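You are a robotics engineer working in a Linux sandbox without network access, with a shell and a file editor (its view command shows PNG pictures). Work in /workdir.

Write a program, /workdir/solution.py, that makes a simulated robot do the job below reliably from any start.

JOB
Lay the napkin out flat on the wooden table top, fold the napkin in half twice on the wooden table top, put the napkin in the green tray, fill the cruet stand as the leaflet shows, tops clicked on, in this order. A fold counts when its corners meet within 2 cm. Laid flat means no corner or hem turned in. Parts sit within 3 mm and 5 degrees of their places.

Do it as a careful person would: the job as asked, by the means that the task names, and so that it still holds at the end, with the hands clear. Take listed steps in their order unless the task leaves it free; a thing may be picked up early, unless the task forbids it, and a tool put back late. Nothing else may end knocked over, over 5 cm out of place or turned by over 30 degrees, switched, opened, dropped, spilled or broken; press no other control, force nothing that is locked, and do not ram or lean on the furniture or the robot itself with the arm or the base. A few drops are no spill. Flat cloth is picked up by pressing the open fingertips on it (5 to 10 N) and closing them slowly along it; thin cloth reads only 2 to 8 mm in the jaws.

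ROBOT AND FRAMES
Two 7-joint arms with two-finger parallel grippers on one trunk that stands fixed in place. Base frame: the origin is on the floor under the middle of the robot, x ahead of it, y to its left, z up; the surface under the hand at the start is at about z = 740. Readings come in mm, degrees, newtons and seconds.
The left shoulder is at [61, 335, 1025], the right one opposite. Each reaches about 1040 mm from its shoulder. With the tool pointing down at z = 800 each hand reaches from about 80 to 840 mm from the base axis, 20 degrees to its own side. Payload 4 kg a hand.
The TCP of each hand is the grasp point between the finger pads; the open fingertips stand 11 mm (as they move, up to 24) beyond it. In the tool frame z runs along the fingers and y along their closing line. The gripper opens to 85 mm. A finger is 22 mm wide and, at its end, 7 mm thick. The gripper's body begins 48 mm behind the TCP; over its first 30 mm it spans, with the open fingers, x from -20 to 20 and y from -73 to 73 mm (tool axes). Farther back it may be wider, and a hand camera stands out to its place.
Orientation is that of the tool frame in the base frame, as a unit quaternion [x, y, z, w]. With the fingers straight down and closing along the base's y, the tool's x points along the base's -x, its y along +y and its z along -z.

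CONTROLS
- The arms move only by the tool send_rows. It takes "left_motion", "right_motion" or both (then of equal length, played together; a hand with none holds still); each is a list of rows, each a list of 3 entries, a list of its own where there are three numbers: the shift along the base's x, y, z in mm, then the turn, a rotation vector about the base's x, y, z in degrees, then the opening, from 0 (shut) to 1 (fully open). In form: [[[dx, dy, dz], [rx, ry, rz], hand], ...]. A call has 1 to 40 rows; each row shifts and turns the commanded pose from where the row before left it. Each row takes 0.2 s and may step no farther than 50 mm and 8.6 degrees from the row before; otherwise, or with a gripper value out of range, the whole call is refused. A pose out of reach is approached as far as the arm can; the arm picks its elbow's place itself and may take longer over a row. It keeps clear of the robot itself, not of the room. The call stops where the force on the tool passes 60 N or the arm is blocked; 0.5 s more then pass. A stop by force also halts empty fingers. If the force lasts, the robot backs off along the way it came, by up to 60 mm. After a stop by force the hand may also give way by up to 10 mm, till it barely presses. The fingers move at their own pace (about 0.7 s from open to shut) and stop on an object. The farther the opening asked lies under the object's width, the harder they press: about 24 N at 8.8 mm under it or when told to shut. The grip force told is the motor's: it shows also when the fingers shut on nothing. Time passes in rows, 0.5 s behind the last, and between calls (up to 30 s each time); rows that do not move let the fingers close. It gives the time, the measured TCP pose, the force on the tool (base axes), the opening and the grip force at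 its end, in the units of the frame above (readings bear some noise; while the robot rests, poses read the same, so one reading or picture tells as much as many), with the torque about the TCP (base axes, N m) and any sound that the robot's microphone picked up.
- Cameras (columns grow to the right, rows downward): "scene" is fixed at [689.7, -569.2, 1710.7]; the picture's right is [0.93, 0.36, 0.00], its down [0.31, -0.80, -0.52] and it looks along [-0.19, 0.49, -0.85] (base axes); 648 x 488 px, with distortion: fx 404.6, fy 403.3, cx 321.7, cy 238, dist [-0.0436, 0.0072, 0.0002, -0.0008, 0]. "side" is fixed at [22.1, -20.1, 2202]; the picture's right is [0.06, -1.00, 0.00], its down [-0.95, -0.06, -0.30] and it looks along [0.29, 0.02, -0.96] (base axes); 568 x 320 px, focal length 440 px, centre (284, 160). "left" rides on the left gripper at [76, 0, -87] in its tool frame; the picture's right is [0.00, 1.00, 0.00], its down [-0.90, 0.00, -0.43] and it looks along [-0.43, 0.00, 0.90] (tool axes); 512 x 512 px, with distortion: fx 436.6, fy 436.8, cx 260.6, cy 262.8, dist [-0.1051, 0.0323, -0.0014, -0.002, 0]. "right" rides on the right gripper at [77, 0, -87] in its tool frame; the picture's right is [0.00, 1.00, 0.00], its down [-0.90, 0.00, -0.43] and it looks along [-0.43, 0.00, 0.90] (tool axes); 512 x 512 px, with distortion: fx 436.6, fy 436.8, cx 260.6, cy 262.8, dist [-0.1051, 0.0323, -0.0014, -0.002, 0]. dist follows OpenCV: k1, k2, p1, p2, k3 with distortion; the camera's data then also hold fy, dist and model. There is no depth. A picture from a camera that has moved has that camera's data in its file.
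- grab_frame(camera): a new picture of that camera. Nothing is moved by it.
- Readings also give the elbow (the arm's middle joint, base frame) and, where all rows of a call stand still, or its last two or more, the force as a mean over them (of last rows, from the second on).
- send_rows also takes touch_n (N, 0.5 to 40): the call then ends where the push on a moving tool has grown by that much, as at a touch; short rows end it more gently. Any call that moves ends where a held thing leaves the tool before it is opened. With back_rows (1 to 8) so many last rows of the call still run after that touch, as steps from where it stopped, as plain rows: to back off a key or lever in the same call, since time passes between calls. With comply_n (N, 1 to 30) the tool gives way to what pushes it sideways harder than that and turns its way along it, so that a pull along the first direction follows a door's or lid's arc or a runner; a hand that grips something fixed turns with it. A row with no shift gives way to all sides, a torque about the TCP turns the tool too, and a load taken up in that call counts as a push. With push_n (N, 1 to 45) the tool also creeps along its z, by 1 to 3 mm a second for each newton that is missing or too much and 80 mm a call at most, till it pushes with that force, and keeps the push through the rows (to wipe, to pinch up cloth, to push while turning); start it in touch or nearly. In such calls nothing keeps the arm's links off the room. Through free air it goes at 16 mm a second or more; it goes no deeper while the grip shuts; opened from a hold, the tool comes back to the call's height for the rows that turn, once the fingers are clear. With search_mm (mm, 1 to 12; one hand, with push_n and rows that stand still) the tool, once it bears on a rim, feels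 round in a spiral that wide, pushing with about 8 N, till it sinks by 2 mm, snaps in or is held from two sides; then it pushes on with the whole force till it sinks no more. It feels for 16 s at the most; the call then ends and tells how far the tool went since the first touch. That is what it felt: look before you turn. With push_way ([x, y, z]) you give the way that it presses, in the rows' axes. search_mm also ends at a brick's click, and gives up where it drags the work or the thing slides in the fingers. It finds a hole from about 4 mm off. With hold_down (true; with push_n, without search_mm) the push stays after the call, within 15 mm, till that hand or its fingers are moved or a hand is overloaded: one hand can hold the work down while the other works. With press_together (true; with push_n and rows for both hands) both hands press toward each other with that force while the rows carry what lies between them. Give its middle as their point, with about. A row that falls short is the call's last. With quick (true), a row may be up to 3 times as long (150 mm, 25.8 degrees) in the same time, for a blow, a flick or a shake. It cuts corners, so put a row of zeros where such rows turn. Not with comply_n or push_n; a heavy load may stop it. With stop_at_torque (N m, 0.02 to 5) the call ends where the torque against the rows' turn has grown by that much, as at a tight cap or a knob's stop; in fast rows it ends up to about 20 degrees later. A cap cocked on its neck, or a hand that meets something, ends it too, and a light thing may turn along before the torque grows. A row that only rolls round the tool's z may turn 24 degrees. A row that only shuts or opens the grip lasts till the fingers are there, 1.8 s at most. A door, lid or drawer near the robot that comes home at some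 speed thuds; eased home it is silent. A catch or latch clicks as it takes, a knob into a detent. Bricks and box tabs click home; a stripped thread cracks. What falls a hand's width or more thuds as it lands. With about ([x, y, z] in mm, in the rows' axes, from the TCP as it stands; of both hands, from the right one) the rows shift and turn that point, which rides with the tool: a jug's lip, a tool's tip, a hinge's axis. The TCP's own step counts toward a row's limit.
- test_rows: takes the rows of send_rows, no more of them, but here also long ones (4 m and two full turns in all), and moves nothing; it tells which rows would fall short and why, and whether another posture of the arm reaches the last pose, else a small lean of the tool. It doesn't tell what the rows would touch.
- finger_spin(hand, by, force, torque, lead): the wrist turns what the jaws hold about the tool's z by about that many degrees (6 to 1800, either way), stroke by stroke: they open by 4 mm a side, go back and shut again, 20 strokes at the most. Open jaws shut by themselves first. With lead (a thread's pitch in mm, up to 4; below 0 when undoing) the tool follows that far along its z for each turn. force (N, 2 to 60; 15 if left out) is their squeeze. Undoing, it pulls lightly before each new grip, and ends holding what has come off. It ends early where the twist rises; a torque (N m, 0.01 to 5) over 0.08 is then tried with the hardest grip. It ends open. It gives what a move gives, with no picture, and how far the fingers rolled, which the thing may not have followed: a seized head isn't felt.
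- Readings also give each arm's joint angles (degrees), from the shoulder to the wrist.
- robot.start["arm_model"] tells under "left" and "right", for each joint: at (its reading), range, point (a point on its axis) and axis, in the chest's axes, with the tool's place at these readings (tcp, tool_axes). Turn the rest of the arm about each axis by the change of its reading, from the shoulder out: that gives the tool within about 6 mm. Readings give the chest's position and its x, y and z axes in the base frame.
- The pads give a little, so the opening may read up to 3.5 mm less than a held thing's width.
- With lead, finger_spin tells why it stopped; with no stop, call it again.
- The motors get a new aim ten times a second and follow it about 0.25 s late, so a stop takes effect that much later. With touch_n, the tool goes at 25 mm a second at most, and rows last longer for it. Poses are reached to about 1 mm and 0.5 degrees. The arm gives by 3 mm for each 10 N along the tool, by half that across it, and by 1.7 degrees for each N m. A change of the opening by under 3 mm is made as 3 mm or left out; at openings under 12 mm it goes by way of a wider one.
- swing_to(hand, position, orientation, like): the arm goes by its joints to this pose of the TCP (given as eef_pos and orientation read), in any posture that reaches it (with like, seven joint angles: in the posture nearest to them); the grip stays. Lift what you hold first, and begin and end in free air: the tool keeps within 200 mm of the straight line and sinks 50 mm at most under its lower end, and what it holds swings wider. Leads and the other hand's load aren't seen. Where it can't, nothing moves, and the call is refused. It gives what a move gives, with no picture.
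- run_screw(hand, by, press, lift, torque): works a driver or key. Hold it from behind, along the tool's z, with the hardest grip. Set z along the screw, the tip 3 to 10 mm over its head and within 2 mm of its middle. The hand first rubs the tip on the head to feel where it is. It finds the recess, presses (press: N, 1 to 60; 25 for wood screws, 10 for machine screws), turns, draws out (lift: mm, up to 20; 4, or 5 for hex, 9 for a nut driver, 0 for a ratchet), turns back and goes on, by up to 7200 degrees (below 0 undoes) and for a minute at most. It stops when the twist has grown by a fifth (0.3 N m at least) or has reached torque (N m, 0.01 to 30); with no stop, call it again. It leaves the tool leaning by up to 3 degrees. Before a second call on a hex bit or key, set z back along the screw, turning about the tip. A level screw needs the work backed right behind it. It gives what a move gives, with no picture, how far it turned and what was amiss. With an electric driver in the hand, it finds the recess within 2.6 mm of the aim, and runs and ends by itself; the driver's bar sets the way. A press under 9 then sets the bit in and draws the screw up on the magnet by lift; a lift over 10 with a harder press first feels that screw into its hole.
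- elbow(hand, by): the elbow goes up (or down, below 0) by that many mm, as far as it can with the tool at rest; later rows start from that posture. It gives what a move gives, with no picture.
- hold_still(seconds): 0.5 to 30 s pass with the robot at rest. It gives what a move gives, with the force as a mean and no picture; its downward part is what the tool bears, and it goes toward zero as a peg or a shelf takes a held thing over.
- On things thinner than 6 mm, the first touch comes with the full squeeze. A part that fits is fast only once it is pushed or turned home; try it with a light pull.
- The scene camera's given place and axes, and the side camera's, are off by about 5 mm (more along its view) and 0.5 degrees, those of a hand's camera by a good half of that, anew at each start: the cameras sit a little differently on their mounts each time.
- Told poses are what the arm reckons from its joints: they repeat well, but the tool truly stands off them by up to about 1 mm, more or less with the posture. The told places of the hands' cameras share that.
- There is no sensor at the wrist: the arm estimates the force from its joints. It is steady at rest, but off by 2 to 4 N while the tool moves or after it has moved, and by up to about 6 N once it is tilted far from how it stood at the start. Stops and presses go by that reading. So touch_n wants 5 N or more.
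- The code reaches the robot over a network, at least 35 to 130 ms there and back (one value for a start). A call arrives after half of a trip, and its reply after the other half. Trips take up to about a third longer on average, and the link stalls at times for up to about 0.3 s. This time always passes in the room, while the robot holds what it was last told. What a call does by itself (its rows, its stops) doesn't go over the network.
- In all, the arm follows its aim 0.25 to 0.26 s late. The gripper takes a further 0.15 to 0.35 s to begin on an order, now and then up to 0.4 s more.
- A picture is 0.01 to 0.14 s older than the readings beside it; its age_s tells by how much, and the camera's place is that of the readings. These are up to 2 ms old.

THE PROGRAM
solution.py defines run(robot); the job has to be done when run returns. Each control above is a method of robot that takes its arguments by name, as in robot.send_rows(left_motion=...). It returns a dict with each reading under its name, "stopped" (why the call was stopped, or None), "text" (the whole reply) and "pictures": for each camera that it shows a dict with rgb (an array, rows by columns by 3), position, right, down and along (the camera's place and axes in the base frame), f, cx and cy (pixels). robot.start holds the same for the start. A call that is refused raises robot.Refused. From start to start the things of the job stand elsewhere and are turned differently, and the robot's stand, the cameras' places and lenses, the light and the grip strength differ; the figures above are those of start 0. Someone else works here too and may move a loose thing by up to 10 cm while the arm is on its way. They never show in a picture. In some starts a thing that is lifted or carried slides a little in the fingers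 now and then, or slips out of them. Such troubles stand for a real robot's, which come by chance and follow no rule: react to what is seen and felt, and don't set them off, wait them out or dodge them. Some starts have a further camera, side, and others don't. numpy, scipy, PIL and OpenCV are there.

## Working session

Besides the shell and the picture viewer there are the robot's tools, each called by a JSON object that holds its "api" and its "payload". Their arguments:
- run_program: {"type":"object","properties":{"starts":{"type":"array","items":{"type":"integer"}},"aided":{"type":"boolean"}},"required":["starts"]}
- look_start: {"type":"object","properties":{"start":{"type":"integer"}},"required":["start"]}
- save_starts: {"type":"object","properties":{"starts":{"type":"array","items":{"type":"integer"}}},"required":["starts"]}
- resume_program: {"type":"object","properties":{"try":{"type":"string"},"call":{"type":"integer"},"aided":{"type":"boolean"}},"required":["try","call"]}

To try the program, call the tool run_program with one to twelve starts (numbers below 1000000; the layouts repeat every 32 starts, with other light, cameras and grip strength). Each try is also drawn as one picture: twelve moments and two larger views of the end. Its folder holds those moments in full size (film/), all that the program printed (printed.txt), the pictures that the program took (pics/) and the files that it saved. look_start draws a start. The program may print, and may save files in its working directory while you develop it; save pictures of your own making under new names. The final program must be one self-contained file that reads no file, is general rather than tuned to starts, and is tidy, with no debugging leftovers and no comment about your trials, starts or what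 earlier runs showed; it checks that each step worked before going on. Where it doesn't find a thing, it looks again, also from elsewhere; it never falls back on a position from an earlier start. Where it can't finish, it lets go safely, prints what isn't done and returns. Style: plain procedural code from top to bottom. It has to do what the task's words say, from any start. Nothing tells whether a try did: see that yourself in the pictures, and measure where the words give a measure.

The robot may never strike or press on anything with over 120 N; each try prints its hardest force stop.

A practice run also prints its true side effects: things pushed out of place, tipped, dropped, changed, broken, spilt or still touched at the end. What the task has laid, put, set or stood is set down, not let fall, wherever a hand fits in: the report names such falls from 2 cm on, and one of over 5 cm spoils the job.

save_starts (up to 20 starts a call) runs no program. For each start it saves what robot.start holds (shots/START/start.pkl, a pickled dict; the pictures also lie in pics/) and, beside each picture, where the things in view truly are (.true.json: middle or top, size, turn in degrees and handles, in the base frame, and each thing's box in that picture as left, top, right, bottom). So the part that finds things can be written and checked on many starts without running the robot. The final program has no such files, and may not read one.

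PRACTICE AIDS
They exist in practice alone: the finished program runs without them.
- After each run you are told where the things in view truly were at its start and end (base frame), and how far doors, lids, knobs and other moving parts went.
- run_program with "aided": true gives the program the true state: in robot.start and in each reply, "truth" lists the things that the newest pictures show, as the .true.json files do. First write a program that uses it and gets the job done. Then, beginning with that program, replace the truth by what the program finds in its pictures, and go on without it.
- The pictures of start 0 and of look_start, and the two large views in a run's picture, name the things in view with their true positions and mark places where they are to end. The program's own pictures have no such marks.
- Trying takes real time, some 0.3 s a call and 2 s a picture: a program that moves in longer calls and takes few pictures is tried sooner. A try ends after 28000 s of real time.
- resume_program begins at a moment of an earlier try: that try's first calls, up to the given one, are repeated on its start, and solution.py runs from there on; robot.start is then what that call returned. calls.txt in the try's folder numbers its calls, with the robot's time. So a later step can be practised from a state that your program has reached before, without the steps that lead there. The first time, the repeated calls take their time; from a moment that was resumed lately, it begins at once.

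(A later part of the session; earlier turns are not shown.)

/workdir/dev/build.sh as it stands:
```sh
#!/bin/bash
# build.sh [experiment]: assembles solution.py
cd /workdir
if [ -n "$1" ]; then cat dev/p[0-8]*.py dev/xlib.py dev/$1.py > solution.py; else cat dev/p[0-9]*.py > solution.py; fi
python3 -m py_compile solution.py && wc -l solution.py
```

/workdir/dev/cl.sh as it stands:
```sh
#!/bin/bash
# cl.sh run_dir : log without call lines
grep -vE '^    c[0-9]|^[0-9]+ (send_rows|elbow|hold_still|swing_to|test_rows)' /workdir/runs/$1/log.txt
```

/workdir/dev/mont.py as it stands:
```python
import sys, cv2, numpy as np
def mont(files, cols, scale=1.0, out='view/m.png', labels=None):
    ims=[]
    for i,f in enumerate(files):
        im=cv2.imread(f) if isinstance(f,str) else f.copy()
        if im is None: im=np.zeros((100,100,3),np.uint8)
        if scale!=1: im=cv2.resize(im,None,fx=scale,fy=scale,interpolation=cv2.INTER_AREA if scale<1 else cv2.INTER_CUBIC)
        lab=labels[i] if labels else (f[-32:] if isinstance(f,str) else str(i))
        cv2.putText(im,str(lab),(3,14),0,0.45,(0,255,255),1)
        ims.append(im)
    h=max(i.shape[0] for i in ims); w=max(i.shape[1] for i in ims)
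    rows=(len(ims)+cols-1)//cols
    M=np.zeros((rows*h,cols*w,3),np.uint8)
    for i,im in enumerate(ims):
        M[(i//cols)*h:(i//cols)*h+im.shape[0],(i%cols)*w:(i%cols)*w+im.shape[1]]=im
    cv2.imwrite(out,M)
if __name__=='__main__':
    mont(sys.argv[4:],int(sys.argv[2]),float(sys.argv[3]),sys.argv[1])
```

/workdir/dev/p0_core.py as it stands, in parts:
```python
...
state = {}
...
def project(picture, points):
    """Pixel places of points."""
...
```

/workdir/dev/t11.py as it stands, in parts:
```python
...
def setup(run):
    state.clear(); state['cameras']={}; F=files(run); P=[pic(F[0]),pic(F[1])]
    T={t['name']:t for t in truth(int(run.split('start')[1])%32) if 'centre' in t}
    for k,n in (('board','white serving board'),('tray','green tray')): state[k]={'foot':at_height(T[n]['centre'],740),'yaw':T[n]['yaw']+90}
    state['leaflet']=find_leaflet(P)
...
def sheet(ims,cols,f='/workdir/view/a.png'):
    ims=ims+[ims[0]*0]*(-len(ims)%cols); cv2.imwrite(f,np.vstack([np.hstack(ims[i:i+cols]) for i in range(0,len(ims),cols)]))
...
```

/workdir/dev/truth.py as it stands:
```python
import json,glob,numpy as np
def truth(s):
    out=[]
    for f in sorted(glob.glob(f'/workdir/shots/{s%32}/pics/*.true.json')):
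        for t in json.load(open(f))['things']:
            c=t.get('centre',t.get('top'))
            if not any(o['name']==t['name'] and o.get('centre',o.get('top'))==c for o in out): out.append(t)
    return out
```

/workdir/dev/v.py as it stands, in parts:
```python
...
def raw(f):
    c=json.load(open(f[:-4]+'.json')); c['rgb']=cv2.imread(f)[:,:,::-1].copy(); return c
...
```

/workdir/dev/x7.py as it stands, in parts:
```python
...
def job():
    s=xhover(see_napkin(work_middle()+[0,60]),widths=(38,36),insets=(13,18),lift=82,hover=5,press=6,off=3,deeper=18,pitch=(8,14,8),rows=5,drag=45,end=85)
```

View /workdir/view/a.png

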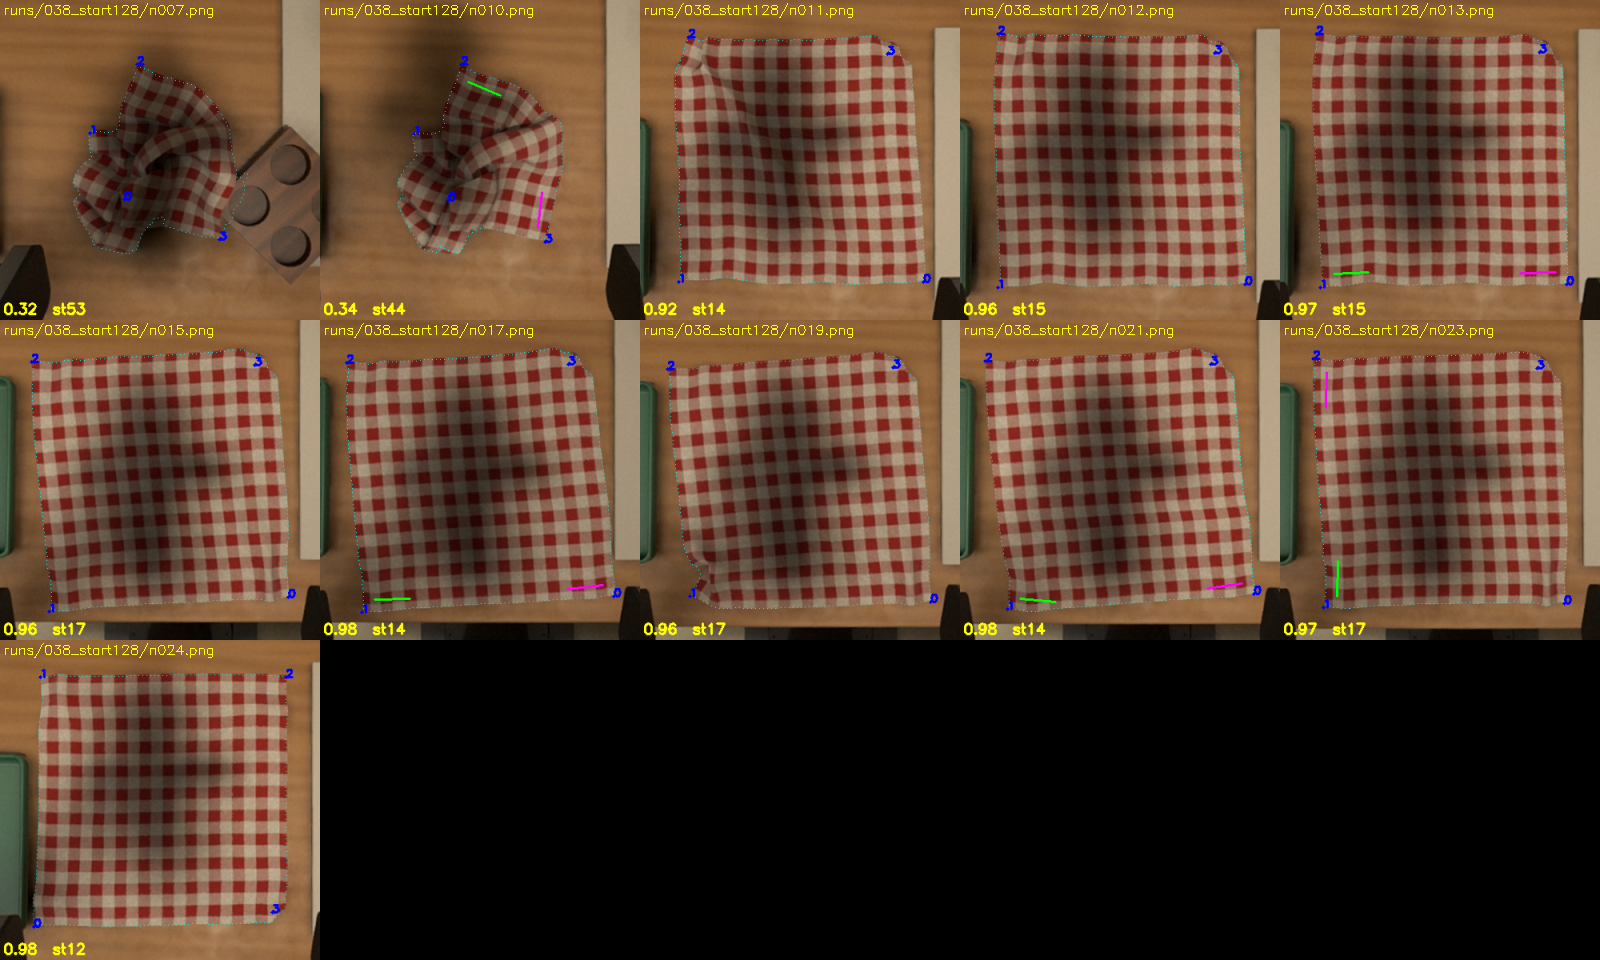

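```bash
cd /workdir; for s in 133 140 142; do echo == $s; dev/cl.sh 038_start$s | sed -n '/DONE clear/,$p' | grep -v "^spread\|^smooth" | cut -c1-110 | sed 's/ z \[.*//; s/ \+/ /g' | grep -v "laid"; done; python3 dev/mont.py view/a.png 6 0.66 runs/038_start133/n*.png runs/038_start140/n*.png
```

```text
== 133
DONE clear_work_area t71 real 114
 SEE n009.png 0.37 st30 sides [140. 168. 281. 209.]
 corners 0.68(11):2/2 0.38(10):1/61 0.31(10):1/1
 holds CC span 190 way -1 angle 157
 pinch 44 l yaw -70 lean 0 o2.6 r yaw 63 lean 0 o2.0
 SEE n011.png 0.4 st35 sides [197. 84. 249. 360.]
 corners 0.71(01):3/7 0.69(01):1/2 0.63(10):0/49 0.60(11):2/39 0.39(01):0/20
 holds CC span 185 way 1 angle 43
 pinch 44 l yaw -41 lean 0 o2.0 r yaw -98 lean 0 o1.7
 SEE n012.png 0.96 st17 sides [303. 312. 311. 304.]
 elbow [ 29. 59. -55. 86. 52. 62. 81.] -> [ 48. 47. -16. 87. 15. 48. 107.]
 SEE n013.png 0.98 st15 sides [314. 307. 309. 313.]
 flat? False 0.991
 corners 0.85(10):1/3 0.70(11):2/2 0.66(00):0/2 0.63(01):3/26 0.37(01):3/22
 holds CC span 241 way 1 angle 6
 pinch 44 l yaw -81 lean 4 o2.0 r yaw -86 lean 0 o0.0
 SEE n014.png 0.92 st17 sides [283. 297. 317. 308.]
 SEE n015.png 0.96 st14 sides [298. 306. 316. 310.]
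 SEE n016.png 0.96 st12 sides [299. 306. 316. 311.]
 flat? False 0.975
 corners 0.84(00):0/2 0.82(10):1/2 0.63(01):3/17 0.41(11):2/1
 holds CC span 227 way 1 angle -170
 pinch 44 l yaw 98 lean 0 o2.0 r yaw 103 lean 0 o5.9
 SEE n017.png 0.94 st20 sides [313. 297. 307. 311.]
 SEE n018.png 0.94 st13 sides [286. 312. 309. 312.]
 corners 0.85(10):1/4 0.76(00):0/3 0.55(01):3/20 0.37(01):2/12
 holds CC span 238 way 1 angle -178
 pinch 44 l yaw 93 lean 0 o0.0 r yaw 83 lean 0 o2.0
 SEE n019.png 0.94 st18 sides [305. 310. 297. 309.]
 SEE n020.png 0.98 st15 sides [313. 311. 314. 308.]
 flat? False 0.998
UNFINISHED job time cap
== 140
DONE clear_work_area t79 real 146
 SEE n010.png 0.34 st67 sides [221. 136. 235. 187.]
 corners 0.42(11):2/5 0.38(10):3/22 0.32(10):1/51
 holds CC span 150 way 1 angle 19
 pinch 44 l yaw -25 lean 0 o1.9 r yaw -94 lean 0 o1.9
 SEE n011.png 0.84 st21 sides [310. 282. 305. 254.]
 SEE n013.png 0.8 st11 sides [299. 261. 301. 258.]
 corners 0.62(01):1/4 0.51(11):2/7 0.37(11):3/40 0.30(00):0/59
 holds CC span 230 way 1 angle 178
 pinch 44 l yaw 89 lean 0 o8.4 r yaw 81 lean 0 o1.9
 SEE n014.png 0.95 st15 sides [310. 285. 310. 318.]
 SEE n015.png 0.99 st11 sides [311. 309. 308. 314.]
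 flat? True 0.994
 corners 0.80(00):0/4 0.74(01):1/7 0.57(11):2/5 0.49(10):3/14
 holds CC span 235 way 1 angle 178
 pinch 44 l yaw 87 lean 0 o1.9 r yaw 88 lean 8 o1.7
 SEE n016.png 0.97 st28 sides [303. 309. 313. 314.]
 flat? False 0.977
 corners 0.78(00):0/6 0.52(10):3/14 0.50(11):2/3
 holds CC span 236 way 1 angle -180
 pinch 44 l yaw 89 lean 0 o1.9 r yaw 89 lean 6 o0.0
 SEE n017.png 0.94 st24 sides [306. 304. 306. 316.]
 SEE n018.png 0.96 st27 sides [317. 303. 306. 313.]
 flat? False 0.967
 corners 0.72(00):0/7 0.66(01):1/9 0.61(11):2/2
 holds CC span 208 way 1 angle 91
 pinch 44 l yaw 6 lean 0 o1.9 r yaw -5 lean 0 o1.9
 SEE n019.png 0.93 st14 sides [300. 293. 311. 318.]
 elbow [ 30. 55. -47. 87. 45. 58. 90.] -> [ 45. 47. -17. 88. 17. 48. 111.]
 SEE n020.png 0.98 st15 sides [319. 303. 309. 316.]
 flat? False 0.992
UNFINISHED job time cap
== 142
DONE clear_work_area t80 real 131
 SEE n010.png 0.38 st31 sides [179. 135. 262. 216.]
 corners 0.77(10):3/1 0.52(11):2/4 0.32(10):1/54
 holds CC span 177 way 1 angle 13
 pinch 44 l yaw -33 lean 0 o2.1 r yaw -104 lean 0 o2.1
 SEE n011.png 0.96 st15 sides [315. 301. 303. 314.]
 SEE n012.png 0.98 st18 sides [309. 308. 314. 310.]
 flat? False 0.985
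 corners 0.80(01):1/2 0.69(10):3/30 0.68(11):2/3 0.66(00):0/6
 holds CC span 240 way 1 angle -180
 pinch 44 l yaw 91 lean 0 o0.0 r yaw 88 lean 0 o2.1
 SEE n013.png 0.93 st22 sides [316. 298. 284. 315.]
 SEE n014.png 0.97 st21 sides [315. 308. 312. 310.]
 flat? False 0.991
 corners 0.79(01):1/2 0.71(00):0/5 0.69(10):3/33 0.59(11):2/1
 holds CC span 237 way -1 angle 88
 pinch 44 l yaw -1 lean 0 o2.3 r yaw 1 lean 0 o2.1
 SEE n016.png 0.97 st20 sides [307. 315. 305. 310.]
 flat? False 0.98
 corners 0.72(00):0/2 0.71(01):1/4 0.67(11):2/2 0.43(10):3/33
 holds CC span 230 way -1 angle 91
 pinch 44 l yaw 2 lean 0 o2.9 r yaw -7 lean 0 o2.1
 SEE n017.png 0.94 st13 sides [302. 318. 316. 286.]
 SEE n018.png 0.93 st16 sides [305. 313. 310. 294.]
 corners 0.76(01):1/0 0.70(10):3/3 0.69(11):2/1 0.64(00):0/30
 holds CC span 202 way -1 angle 91
 pinch 44 l yaw 1 lean 0 o2.1 r yaw 1 lean 0 o1.6
 SEE n020.png 0.93 st19 sides [294. 316. 316. 290.]
 SEE n021.png 0.93 st15 sides [307. 317. 311. 277.]
UNFINISHED job time cap
```

View /workdir/view/a.png

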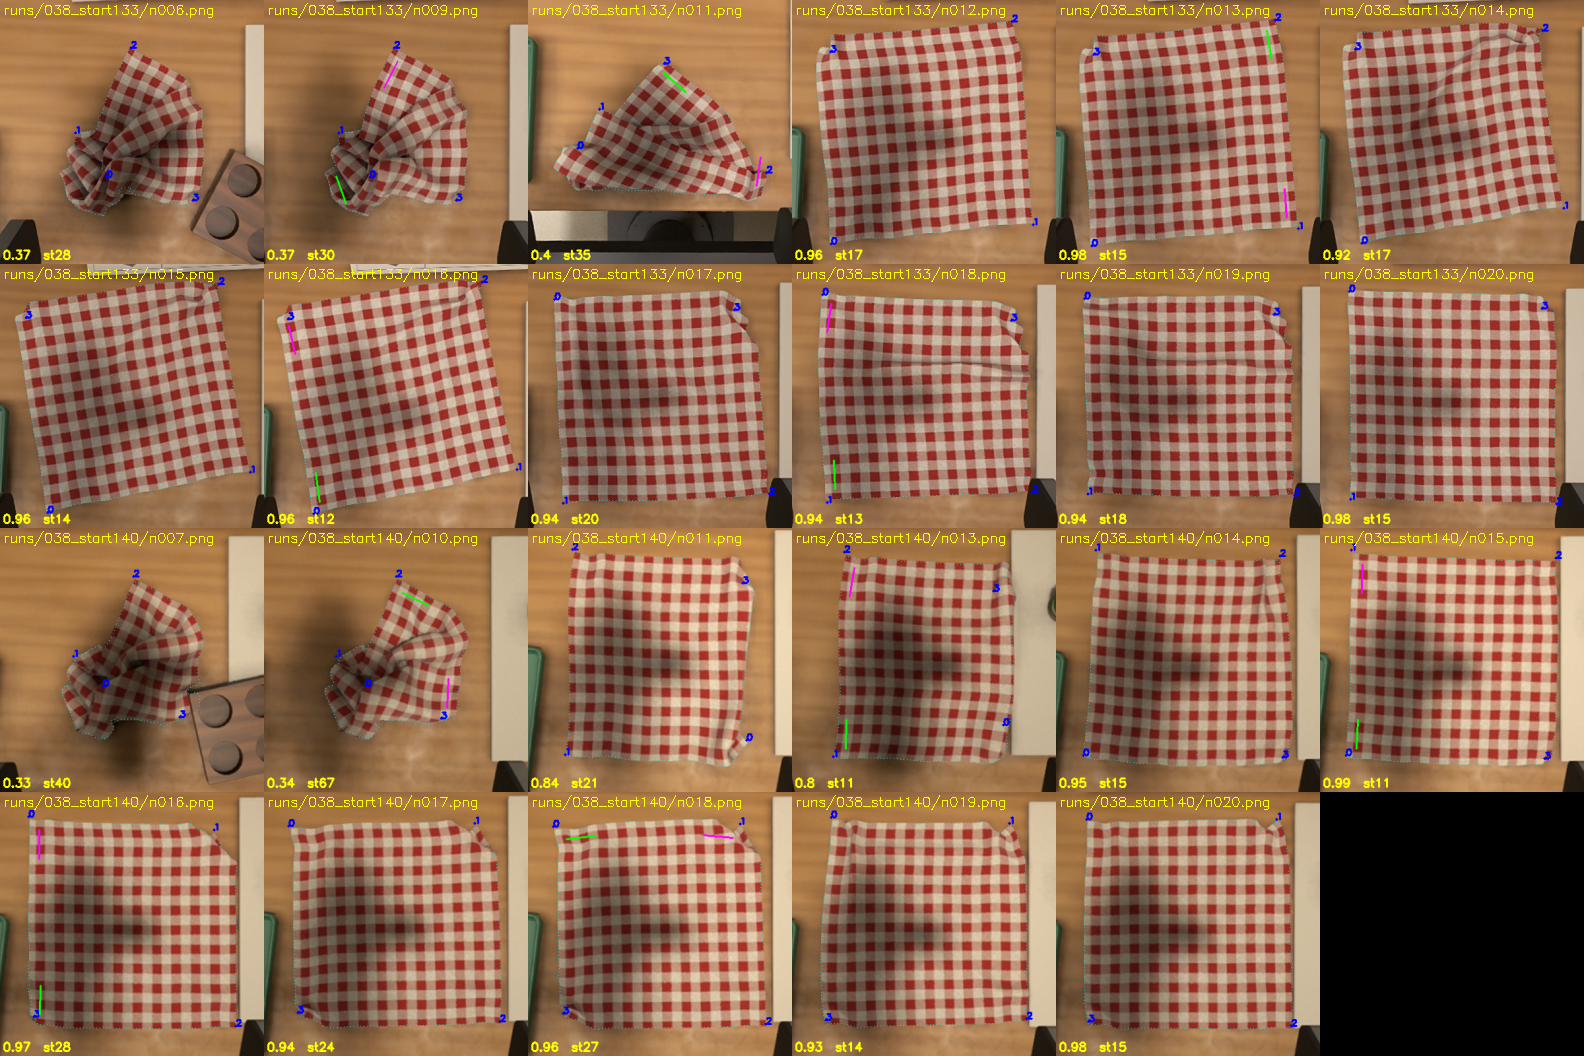

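```bash
cd /workdir; cat dev/t14.py; cat dev/t12.py; python3 dev/t14.py 038 128/11/3 128/13/3 128/17/3 128/24/3 133/12/3 133/13/3 133/17/3 133/20/3 142/11/3 142/12/3 142/17/3 142/18/0 140/14/3 140/16/1 140/16/3 140/20/1
```

```text
exec(open("/workdir/dev/t12.py").read().split("\nif __name__")[0])
want={tuple(map(int,a.split('/')[:2])):int(a.split('/')[2]) for a in sys.argv[2:]}; ims=[]
for run,n,p,t in each(sys.argv[1],lambda t:t['lies_open']>=0.9):
    k=want.get((int(run[9:]),n))
    if k is None: continue
    C=np.array(t['own_corners']); s=napkin_shape([p],C.mean(0)[:2]); c=as_rectangle(s)[0]; mid=c[k]*0.88+c.mean(0)*0.12; R=55; z=3.2
    o=np.arange(-R,R,1/z); P=np.stack(np.meshgrid(mid[0]-o,mid[1]-o,[741.],indexing='ij'),-1)[:,:,0]
    im=cv2.remap(np.clip(p['rgb'][:,:,::-1]*1.3,0,255).astype(np.uint8),project(p,P).astype(np.float32),None,cv2.INTER_CUBIC); px=lambda q:(int(round((mid[1]-q[1]+R)*z)),int(round((mid[0]-q[0]+R)*z)))
    for q in s['outline'][::2]: cv2.circle(im,px(q),0,(255,255,0),-1)
    for q in C: cv2.circle(im,px(q),3,(255,0,0),-1)
    cv2.circle(im,px(c[k]),3,(0,255,0),-1); cv2.putText(im,f'{run[9:]}/{n}',(4,20),0,0.6,(0,255,255),2); ims.append(im)
sheet(ims,4)
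exec(open('/workdir/dev/t11.py').read().split("if __name__")[0])
import pickle,os,re
def dataset(tag):
    f=f'/workdir/view/ds_{tag}.pkl'
    if os.path.exists(f): return pickle.load(open(f,'rb'))
    D={}
    for d in sorted(glob.glob(f'/workdir/runs/{tag}_*')):
        run=d.split('/')[-1]; setup(run); D[run]=({k:v for k,v in state.items()},[int(x[-7:-4]) for x in sorted(glob.glob(d+'/n[0-9]*.png'))])
    pickle.dump(D,open(f,'wb')); return D
def each(tag,cond=lambda t:True):
    for run,(st,ns) in dataset(tag).items():
        state.clear(); state.update(st)
        for n in ns:
            f=glob.glob(f'/workdir/runs/{run}/x{n:03d}*.png')[0]; T=[t for t in json.load(open(f[:-4]+'.json'))['truth'] if t['name']=='napkin']
            if T and cond(T[0]): yield run,n,pic(f),T[0]
if __name__=='__main__':
    for run,n,p,t in each('037',lambda t:t['lies_open']>=0.95):
        C=np.array(t['own_corners']); p['t1']=p['tint'][...,1].copy(); T1,P=plan_view([p],'t1',C.mean(0),260,741,1); cl=sample(p['clear'],project(p,P))>0.99
        hull=cv2.convexHull((C[:,:2]-P[0,0,:2])[:,::-1].astype(np.int32)); m=np.zeros(T1.shape,np.uint8); cv2.fillConvexPoly(m,hull,1)
        d=ndimage.distance_transform_edt(m==0); i=ndimage.distance_transform_edt(m)
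        ring=(d>5)&(d<20)&cl&on_table(P)&(board_distance(P[...,:2])>3)&(room_at(P)>5)
        print(run[9:],n,'cloth',(np.percentile(T1[(i>4)&(i<25)&cl],[1,50,99])*100).round(),'wood',(np.percentile(T1[ring],[0.2,2,50,99])*100).round(),'cam',p['position'].round(),'tilt',np.degrees(np.arccos(-p['along'][2])).round())
```

View /workdir/view/a.png

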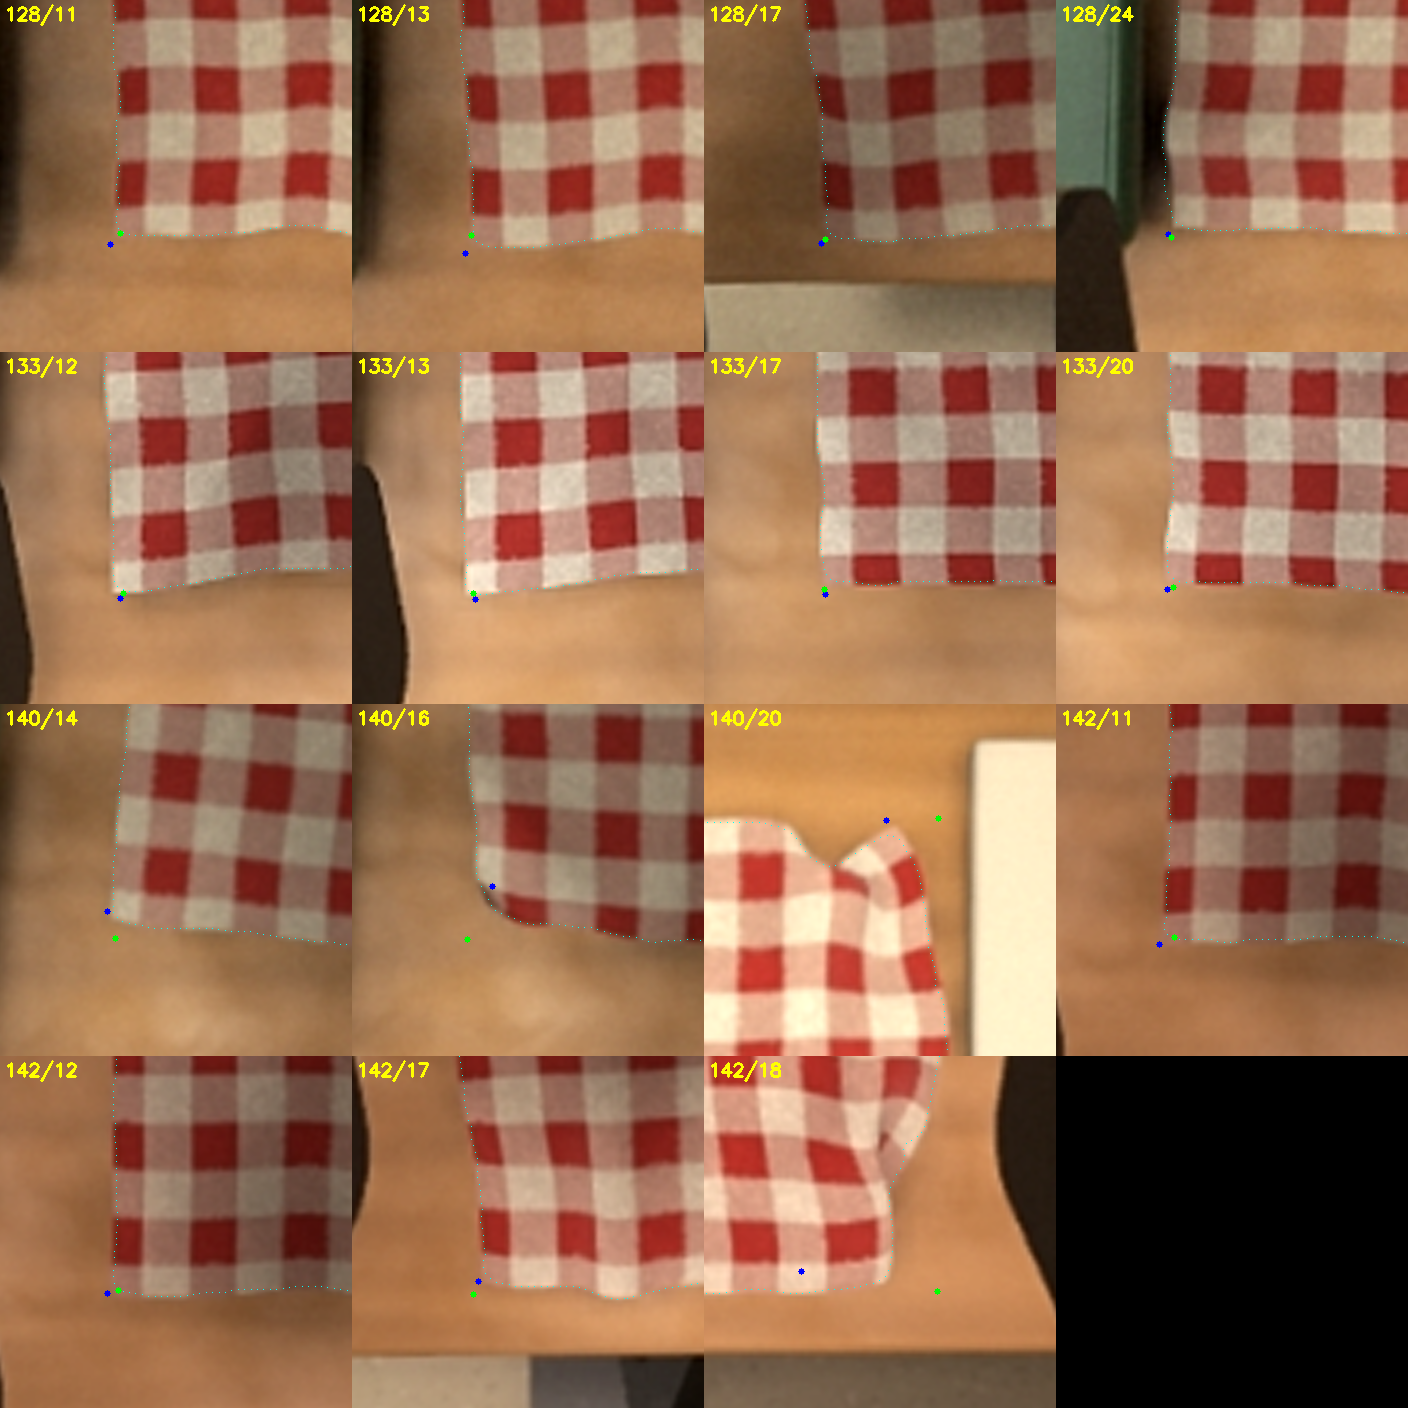

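```bash
cd /workdir; sed -i 's/c=as_rectangle(s)\[0\]; mid=/c=as_rectangle(s)[0]; k=int(np.argmin(np.linalg.norm(c-C[k,:2],axis=1))); mid=/; s/R=55; z=3.2/R=45; z=3.0/; s/c\[k\]\*0.88+c.mean(0)\*0.12/c[k]*0.85+c.mean(0)*0.15/' dev/t14.py; python3 dev/t14.py 038 128/11/3 128/13/3 128/17/3 128/24/3 133/12/3 133/13/3 133/17/3 133/20/3 142/11/3 142/12/3 142/17/3 142/21/3
```

```text
(no output)
```

View /workdir/view/a.png

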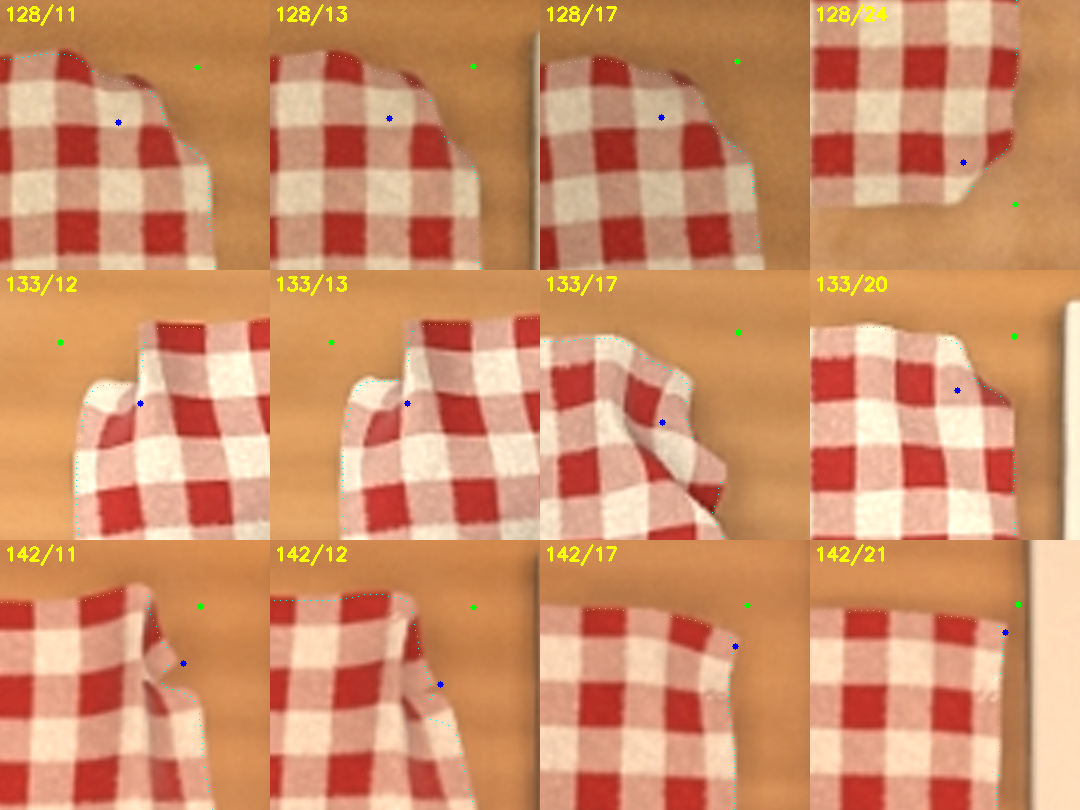

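```bash
cd /workdir
for s in 130 146 155; do echo == $s; dev/cl.sh 038_start$s | sed -n '/DONE clear/,$p' | grep  "corners\|holds\|pinch" | cut -c1-110 | sed 's/ z \[.*//; s/ \+/ /g' | paste -s | fold -w 400 | head -3; done; python3 dev/mont.py view/a.png 6 0.66 $(ls runs/038_start130/n*.png | sed -n 2,9p) $(ls runs/038_start146/n*.png | sed -n 2,7p) $(ls runs/038_start155/n*.png | sed -n 2,11p)
```

```text
== 130
 corners 0.45(10):1/59 0.42(11):2/7 0.38(01):1/11 0.29(10):0/68	 holds CC span 143 way -1 angle 138	 pinch 44 l yaw -53 lean 24 o4.4 r yaw 40 lean 0 o2.3	 corners 0.60(00):0/7 0.41(11):3/9 0.34(11):2/57 0.28(00):1/53	 holds CC span 228 way 1 angle 137	 pinch 44 l yaw 69 lean 0 o2.1 r yaw 33 lean 0 o2.1	 corners 0.40(01):0/102 0.36(01):3/64 0.35(11):3/17	 holds CC span 216 way 1
 angle 94	 pinch 44 l yaw 27 lean 0 o3.2 r yaw -14 lean 0 o2.1	 corners 0.86(00):0/5 0.37(00):1/104 0.36(00):3/35 0.32(01):1/114 0.32(01):3/65	 holds CC span 148 way -1 angle 126	 pinch 44 l yaw 38 lean 0 o2.1 r yaw -48 lean 0 o2.3	 corners 0.78(00):0/4 0.65(01):1/5 0.29(11):1/114	 holds CC span 139 way 1 angle 148	 pinch 44 l yaw 62 lean 0 o1.2 r yaw 11 lean 6 o2.3	
 corners 0.70(00):0/6 0.57(01):1/7 0.49(10):3/10 0.34(10):1/55	 holds CC span 231 way 1 angle 176	 pinch 44 l yaw 86 lean 0 o2.3 r yaw 99 lean 0 o2.1	 corners 0.54(01):1/4 0.43(01):0/15 0.43(10):3/19 0.36(11):2/5 0.35(11):1/64	 holds CC span 221 way -1 angle 109	 pinch 44 l yaw 15 lean 0 o2.3 r yaw 45 lean 0 o2.1
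== 146
 corners 0.64(10):3/25 0.43(11):2/2	 holds None	 pinch 44 r yaw 0 lean 0 o2.8	 corners 0.40(11):2/19	 holds aC span 176 way 1 angle 179	 pinch 44 l yaw 73 lean 0 o3.6 r yaw 92 lean 0 o1.5	 corners 0.62(11):2/4 0.51(00):3/13 0.47(00):0/129	 holds CC span 233 way -1 angle 127	 pinch 44 l yaw 30 lean 0 o2.0 r yaw 47 lean 0 o2.0	 corners 0.84(01):1/3 0.69(01):0/15 0.54
(11):2/2 0.46(00):3/19	 holds CC span 211 way 1 angle 99	 pinch 44 l yaw 18 lean 0 o2.0 r yaw 2 lean 0 o2.0	 corners 0.76(01):1/3 0.61(01):0/7 0.58(10):3/34 0.55(11):2/4	 holds CC span 234 way 1 angle 84	 pinch 44 l yaw 2 lean 6 o1.5 r yaw -17 lean 0 o1.5
== 155
 corners 0.81(10):3/1 0.63(10):2/49 0.41(00):2/22 0.37(10):1/26	 holds CC span 147 way -1 angle 71	 pinch 44 l yaw -130 lean 24 o2.3 r yaw -7 lean 0 o2.0	 corners 0.73(10):3/30 0.64(11):2/3 0.39(00):1/9	 holds CC span 217 way 1 angle 46	 pinch 44 l yaw -31 lean 0 o2.0 r yaw -79 lean 18 o2.9	 corners 0.65(10):3/47 0.56(11):2/4 0.48(01):1/6	 holds CC span 192 way 1 angle 8
7	 pinch 44 l yaw 2 lean 0 o2.0 r yaw 11 lean 0 o1.7	 corners 0.57(10):3/46 0.49(11):2/2 0.47(01):1/3 0.46(00):0/44	 holds CC span 215 way 1 angle 87	 pinch 44 l yaw 5 lean 0 o1.7 r yaw -24 lean 0 o2.0	 corners 0.50(10):3/45 0.46(01):1/4 0.41(11):2/6	 holds CC span 218 way 1 angle 94	 pinch 44 l yaw -8 lean 0 o2.0 r yaw -44 lean 0 o2.0	 corners 0.47(01):1/4 0.
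45(00):0/47 0.42(10):3/56 0.34(11):2/6	 holds CC span 177 way -1 angle 103	 pinch 44 l yaw 14 lean 0 o2.0 r yaw 14 lean 0 o2.3	 corners 0.53(01):1/1 0.41(11):2/5 0.41(00):0/67	 holds CC span 143 way -1 angle 95	 pinch 44 l yaw -6 lean 12 o2.0 r yaw -10 lean 4 o2.0	 corners 0.58(01):1/2 0.44(00):0/58 0.39(11):2/4	 holds CC span 237 way 1 angle -179	 pinch 44 l yaw 
```

View /workdir/view/a.png

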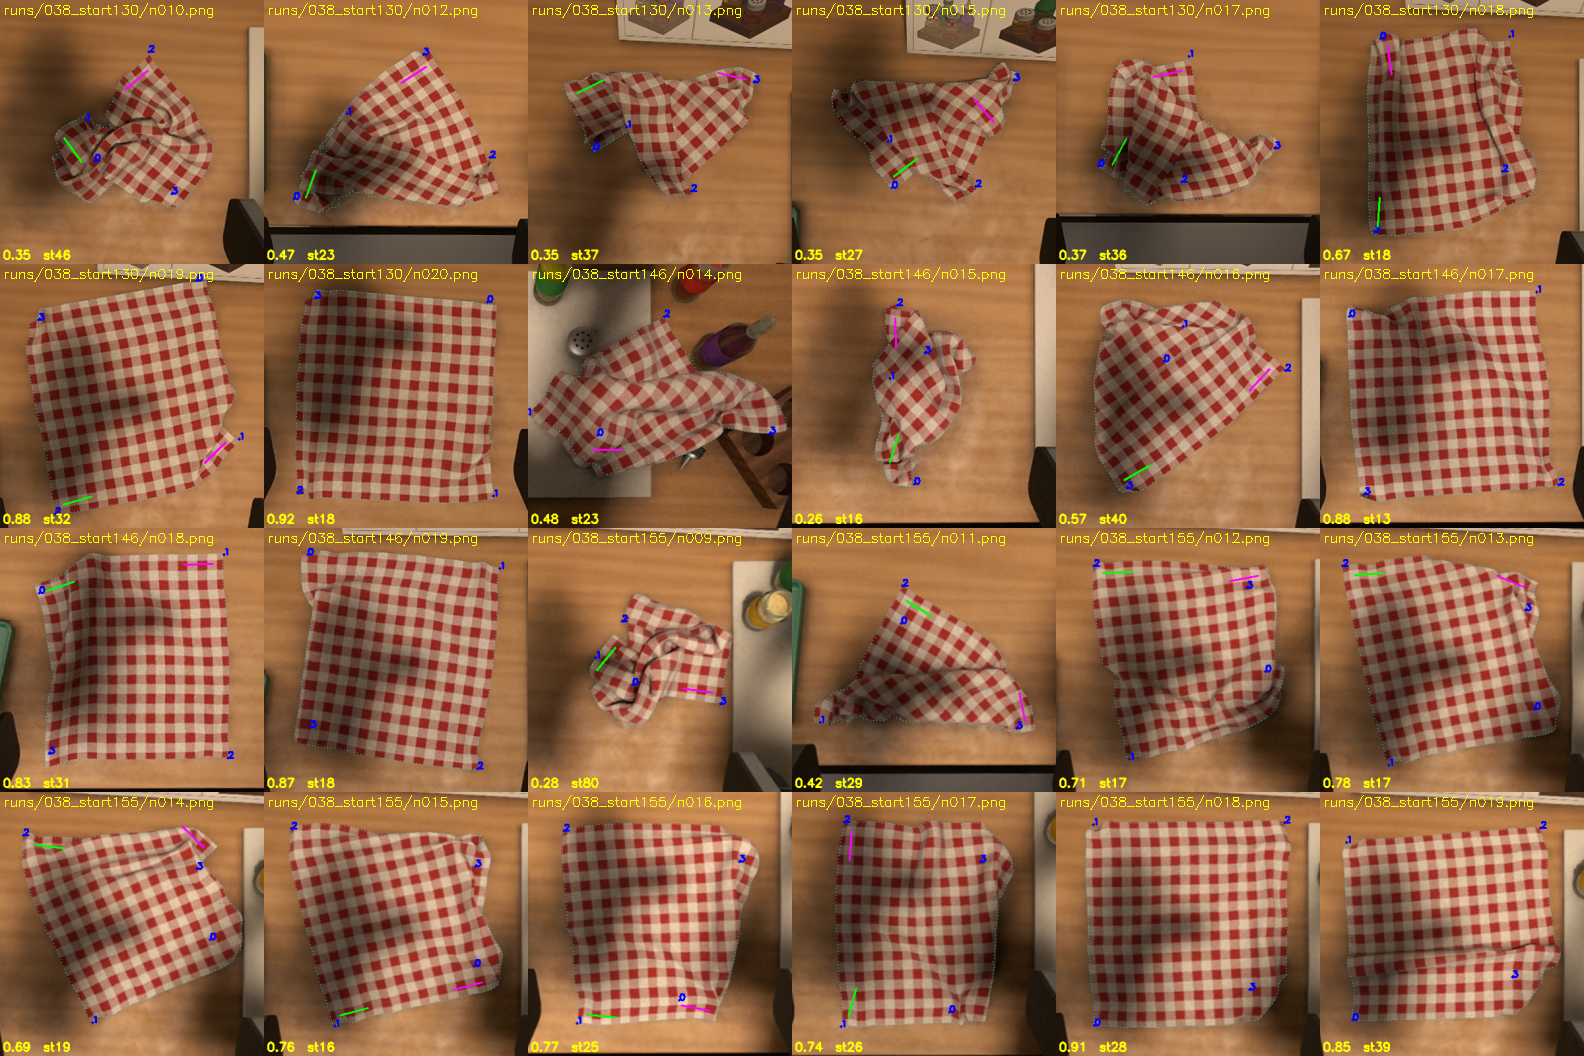

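```bash
cd /workdir
cat dev/v.py | head -40; cat dev/t11.py | head -20; ls shots/0 shots/0/pics
```

```text
import glob,json,numpy as np,cv2,sys,time
src=''.join(open(f).read() for f in sorted(glob.glob('/workdir/dev/p[0-8]*.py')))
exec(src,globals())
RUNS=sorted({p.split('/')[-1] for p in glob.glob('/workdir/runs/020_*')},key=lambda r:int(r.split('start')[1]))
def raw(f):
    c=json.load(open(f[:-4]+'.json')); c['rgb']=cv2.imread(f)[:,:,::-1].copy(); return c
def pic(f,hand=None):
    c=raw(f); tr=c.pop('truth',None); hand=hand or c.get('hand') or ('left' if 'overL' in f or 'tray' in f else 'right')
    p=prepared(c,hand,np.array(c['tcp']),np.array(c['axes']),c['opening']); p['truth']=tr or []; p['file']=f; return p
def files(run,tag=''): return sorted(glob.glob(f'/workdir/runs/{run}/x*{tag}*.png'))
def begin(run):
    state.clear(); state['cameras']={}
    return [pic(f) for f in files(run,'over')]
def thing(p,name): return [t for t in p['truth'] if t['name']==name]
def crop(p,centre,half=40,scale=4,marks=(),gain=1.0):
    u,v=project(p,centre); h=int(half); M=np.array([[scale,0,-(u-h)*scale],[0,scale,-(v-h)*scale]],float)
    im=cv2.warpAffine(np.clip(p['rgb'][:,:,::-1]*gain,0,255).astype(np.uint8),M,(2*h*scale,2*h*scale),flags=cv2.INTER_CUBIC)
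    for pts,col in marks:
        for q in project(p,np.asarray(pts,float).reshape(-1,3)): cv2.circle(im,tuple(np.round(M@[*q,1]).astype(int).tolist()),1,col,-1)
    return im
from mont import mont
from truth import truth
np.set_printoptions(suppress=True,linewidth=170,precision=1)
def tr0(run,name): return [t for t in truth(int(run.split('start')[1])) if t['name']==name]
def fixtures(P):
    b=state['board']=find_patch(P,'grey',BOARD,748,np.array([500,-375]),160,[-4,0,4])
    state['tray']=find_patch(P,'tray',TRAY,760,b['foot'][:2]+[-80,610],120,range(-20,21,5)); state['leaflet']=find_leaflet(P)
exec(open('/workdir/dev/v.py').read())
def setup(run):
    state.clear(); state['cameras']={}; F=files(run); P=[pic(F[0]),pic(F[1])]
    T={t['name']:t for t in truth(int(run.split('start')[1])%32) if 'centre' in t}
    for k,n in (('board','white serving board'),('tray','green tray')): state[k]={'foot':at_height(T[n]['centre'],740),'yaw':T[n]['yaw']+90}
    state['leaflet']=find_leaflet(P)
def load(run,n):
    p=pic(files(run)[n-1]); t=thing(p,'napkin')[0]; s=napkin_shape([p],np.array(t['centre'][:2])); s['picture']=p; s['truth']=t; return s
def plan(s,marks=(),R=190,k=1.3):
    p=s['picture']; o=np.arange(-R,R,1/k); mid=(s['outline'].min(0)+s['outline'].max(0))/2; P=np.stack(np.meshgrid(mid[0]-o,mid[1]-o,[741.],indexing='ij'),-1)[:,:,0]
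    im=cv2.remap(np.clip(p['rgb'][:,:,::-1]*1.3,0,255).astype(np.uint8),project(p,P).astype(np.float32),None,cv2.INTER_CUBIC); px=lambda q:(int(round((mid[1]-q[1]+R)*k)),int(round((mid[0]-q[0]+R)*k)))
    for q in s['outline'][::3]: cv2.circle(im,px(q),0,(255,255,0),-1)
    for q in s['truth']['own_corners']: cv2.circle(im,px(q),2,(255,0,0),-1)
    for a,b,col in marks: cv2.line(im,px(a),px(b),col,1)
    cv2.putText(im,f"{p['file'].split('start')[1][:8]} {s['truth']['lies_open']}",(4,im.shape[0]-8),0,0.6,(0,255,255),2); return im
def sheet(ims,cols,f='/workdir/view/a.png'):
    ims=ims+[ims[0]*0]*(-len(ims)%cols); cv2.imwrite(f,np.vstack([np.hstack(ims[i:i+cols]) for i in range(0,len(ims),cols)]))
if __name__=='__main__':
    ims=[]
    for run,ns in (('96',(12,19,23)),('103',(18,23)),('100',(13,)),('122',(12,))):
shots/0:
pics
start.pkl

shots/0/pics:
000_left.json
000_left.png
000_left.true.json
000_right.json
000_right.png
000_right.true.json
000_scene.json
000_scene.png
000_scene.true.json
000_side.json
000_side.png
000_side.true.json
```

```bash
cd /workdir; cat > dev/t15.py <<'EOF'
exec(open('/workdir/dev/t11.py').read().split("if __name__")[0])
ims=[]
for n in range(32):
    t=[t for t in truth(n) if t['name']=='napkin'][0]; C=np.array(t['own_corners']); mid=np.array(t['centre']); best=None
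    o=np.arange(-165,165,1/0.6); P=np.stack(np.meshgrid(mid[0]-o,mid[1]-o,[744.],indexing='ij'),-1)[:,:,0]
    im=None
    for cam in ('scene','left'):
        p=raw(f'/workdir/shots/{n}/pics/000_{cam}.png'); p={k:np.array(v,float) if isinstance(v,list) else v for k,v in p.items()}
        U=project(p,P).astype(np.float32); a=cv2.remap(np.clip(p['rgb'][:,:,::-1]*1.2,0,255).astype(np.uint8),U,None,cv2.INTER_CUBIC); ok=(U[...,0]>0)&(U[...,0]<511)&(U[...,1]>0)&(U[...,1]<340)
        if im is None: im=a
        elif ok[30:-30,30:-30].mean()>0.9: im[ok]=a[ok]
    for i,q in enumerate(C): u=(int((mid[1]-q[1]+165)*.6),int((mid[0]-q[0]+165)*.6)); cv2.circle(im,u,2,(255,0,0) if q[2]<744 else (0,255,0),-1); cv2.putText(im,str(i),u,0,0.4,(255,255,0),1)
    cv2.putText(im,str(n),(2,14),0,0.55,(0,255,255),2); ims.append(im)
sheet(ims,8)
EOF
python3 dev/t15.py
```

```text
(no output)
```

View /workdir/view/a.png

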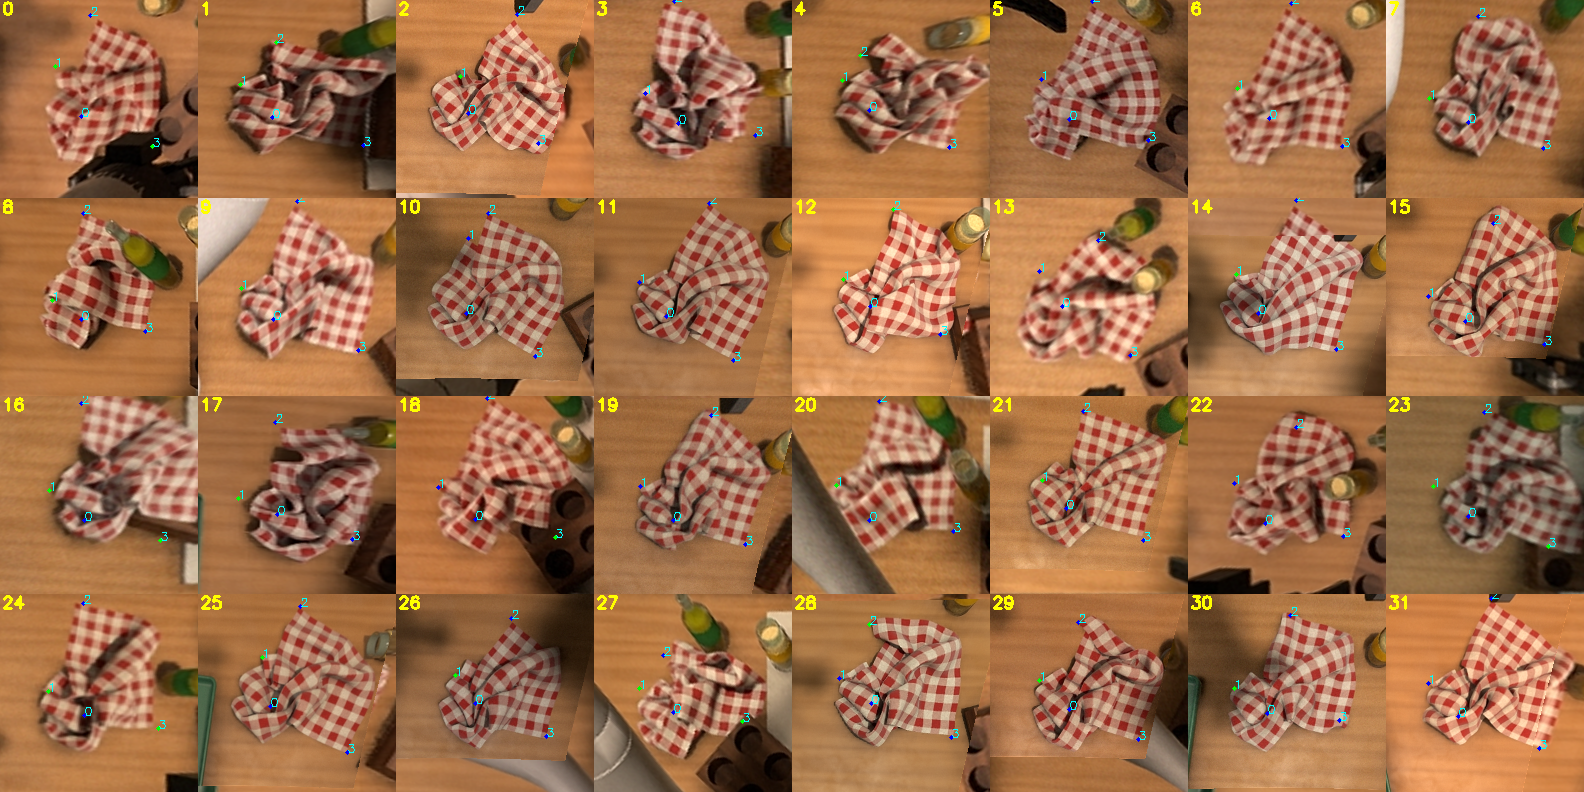

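```bash
cd /workdir; grep -n "SEE n010\|^spread" runs/038_start128/log.txt | head -3 | cut -c1-80; sed -n 66,74p runs/038_start128/calls.txt | cut -c1-100; python3 - <<'EOF'
exec(open('/workdir/dev/t11.py').read().split("if __name__")[0])
for s in (128,134,142,149):
    setup(f'038_start{s}'); print(s,[(*state[k]['foot'][:2].round().tolist(),round(state[k]['yaw'])) for k in('board','tray','leaflet')])
EOF
cat > dev/lab.sh <<'EOF'
#!/bin/bash
# lab.sh START 'python body of job()'
cd /workdir; (cat dev/labbase.py; echo "START=$1"; echo "def job():"; echo "$2" | sed 's/^/    /') > dev/x7.py; dev/build.sh x7
EOF
chmod +x dev/lab.sh
```

```text
31:  SEE n010.png 0.34  st44 sides [140. 145. 257. 217.] z [ 1. 20.  1.  1.] top
34:spread {} c71 t87
57:spread {} c118 t178
66 81.7 s grab_frame
67 81.8 s test_rows
68 83.4 s send_rows
69 83.4 s test_rows
70 86.7 s send_rows
71 86.8 s grab_frame
72 87.2 s test_rows
73 92.3 s send_rows
74 95.4 s send_rowsTraceback (most recent call last):
  File "<stdin>", line 1, in <module>
  File "<string>", line 1, in <module>
  File "<string>", line 21, in <module>
ModuleNotFoundError: No module named 'mont'
```

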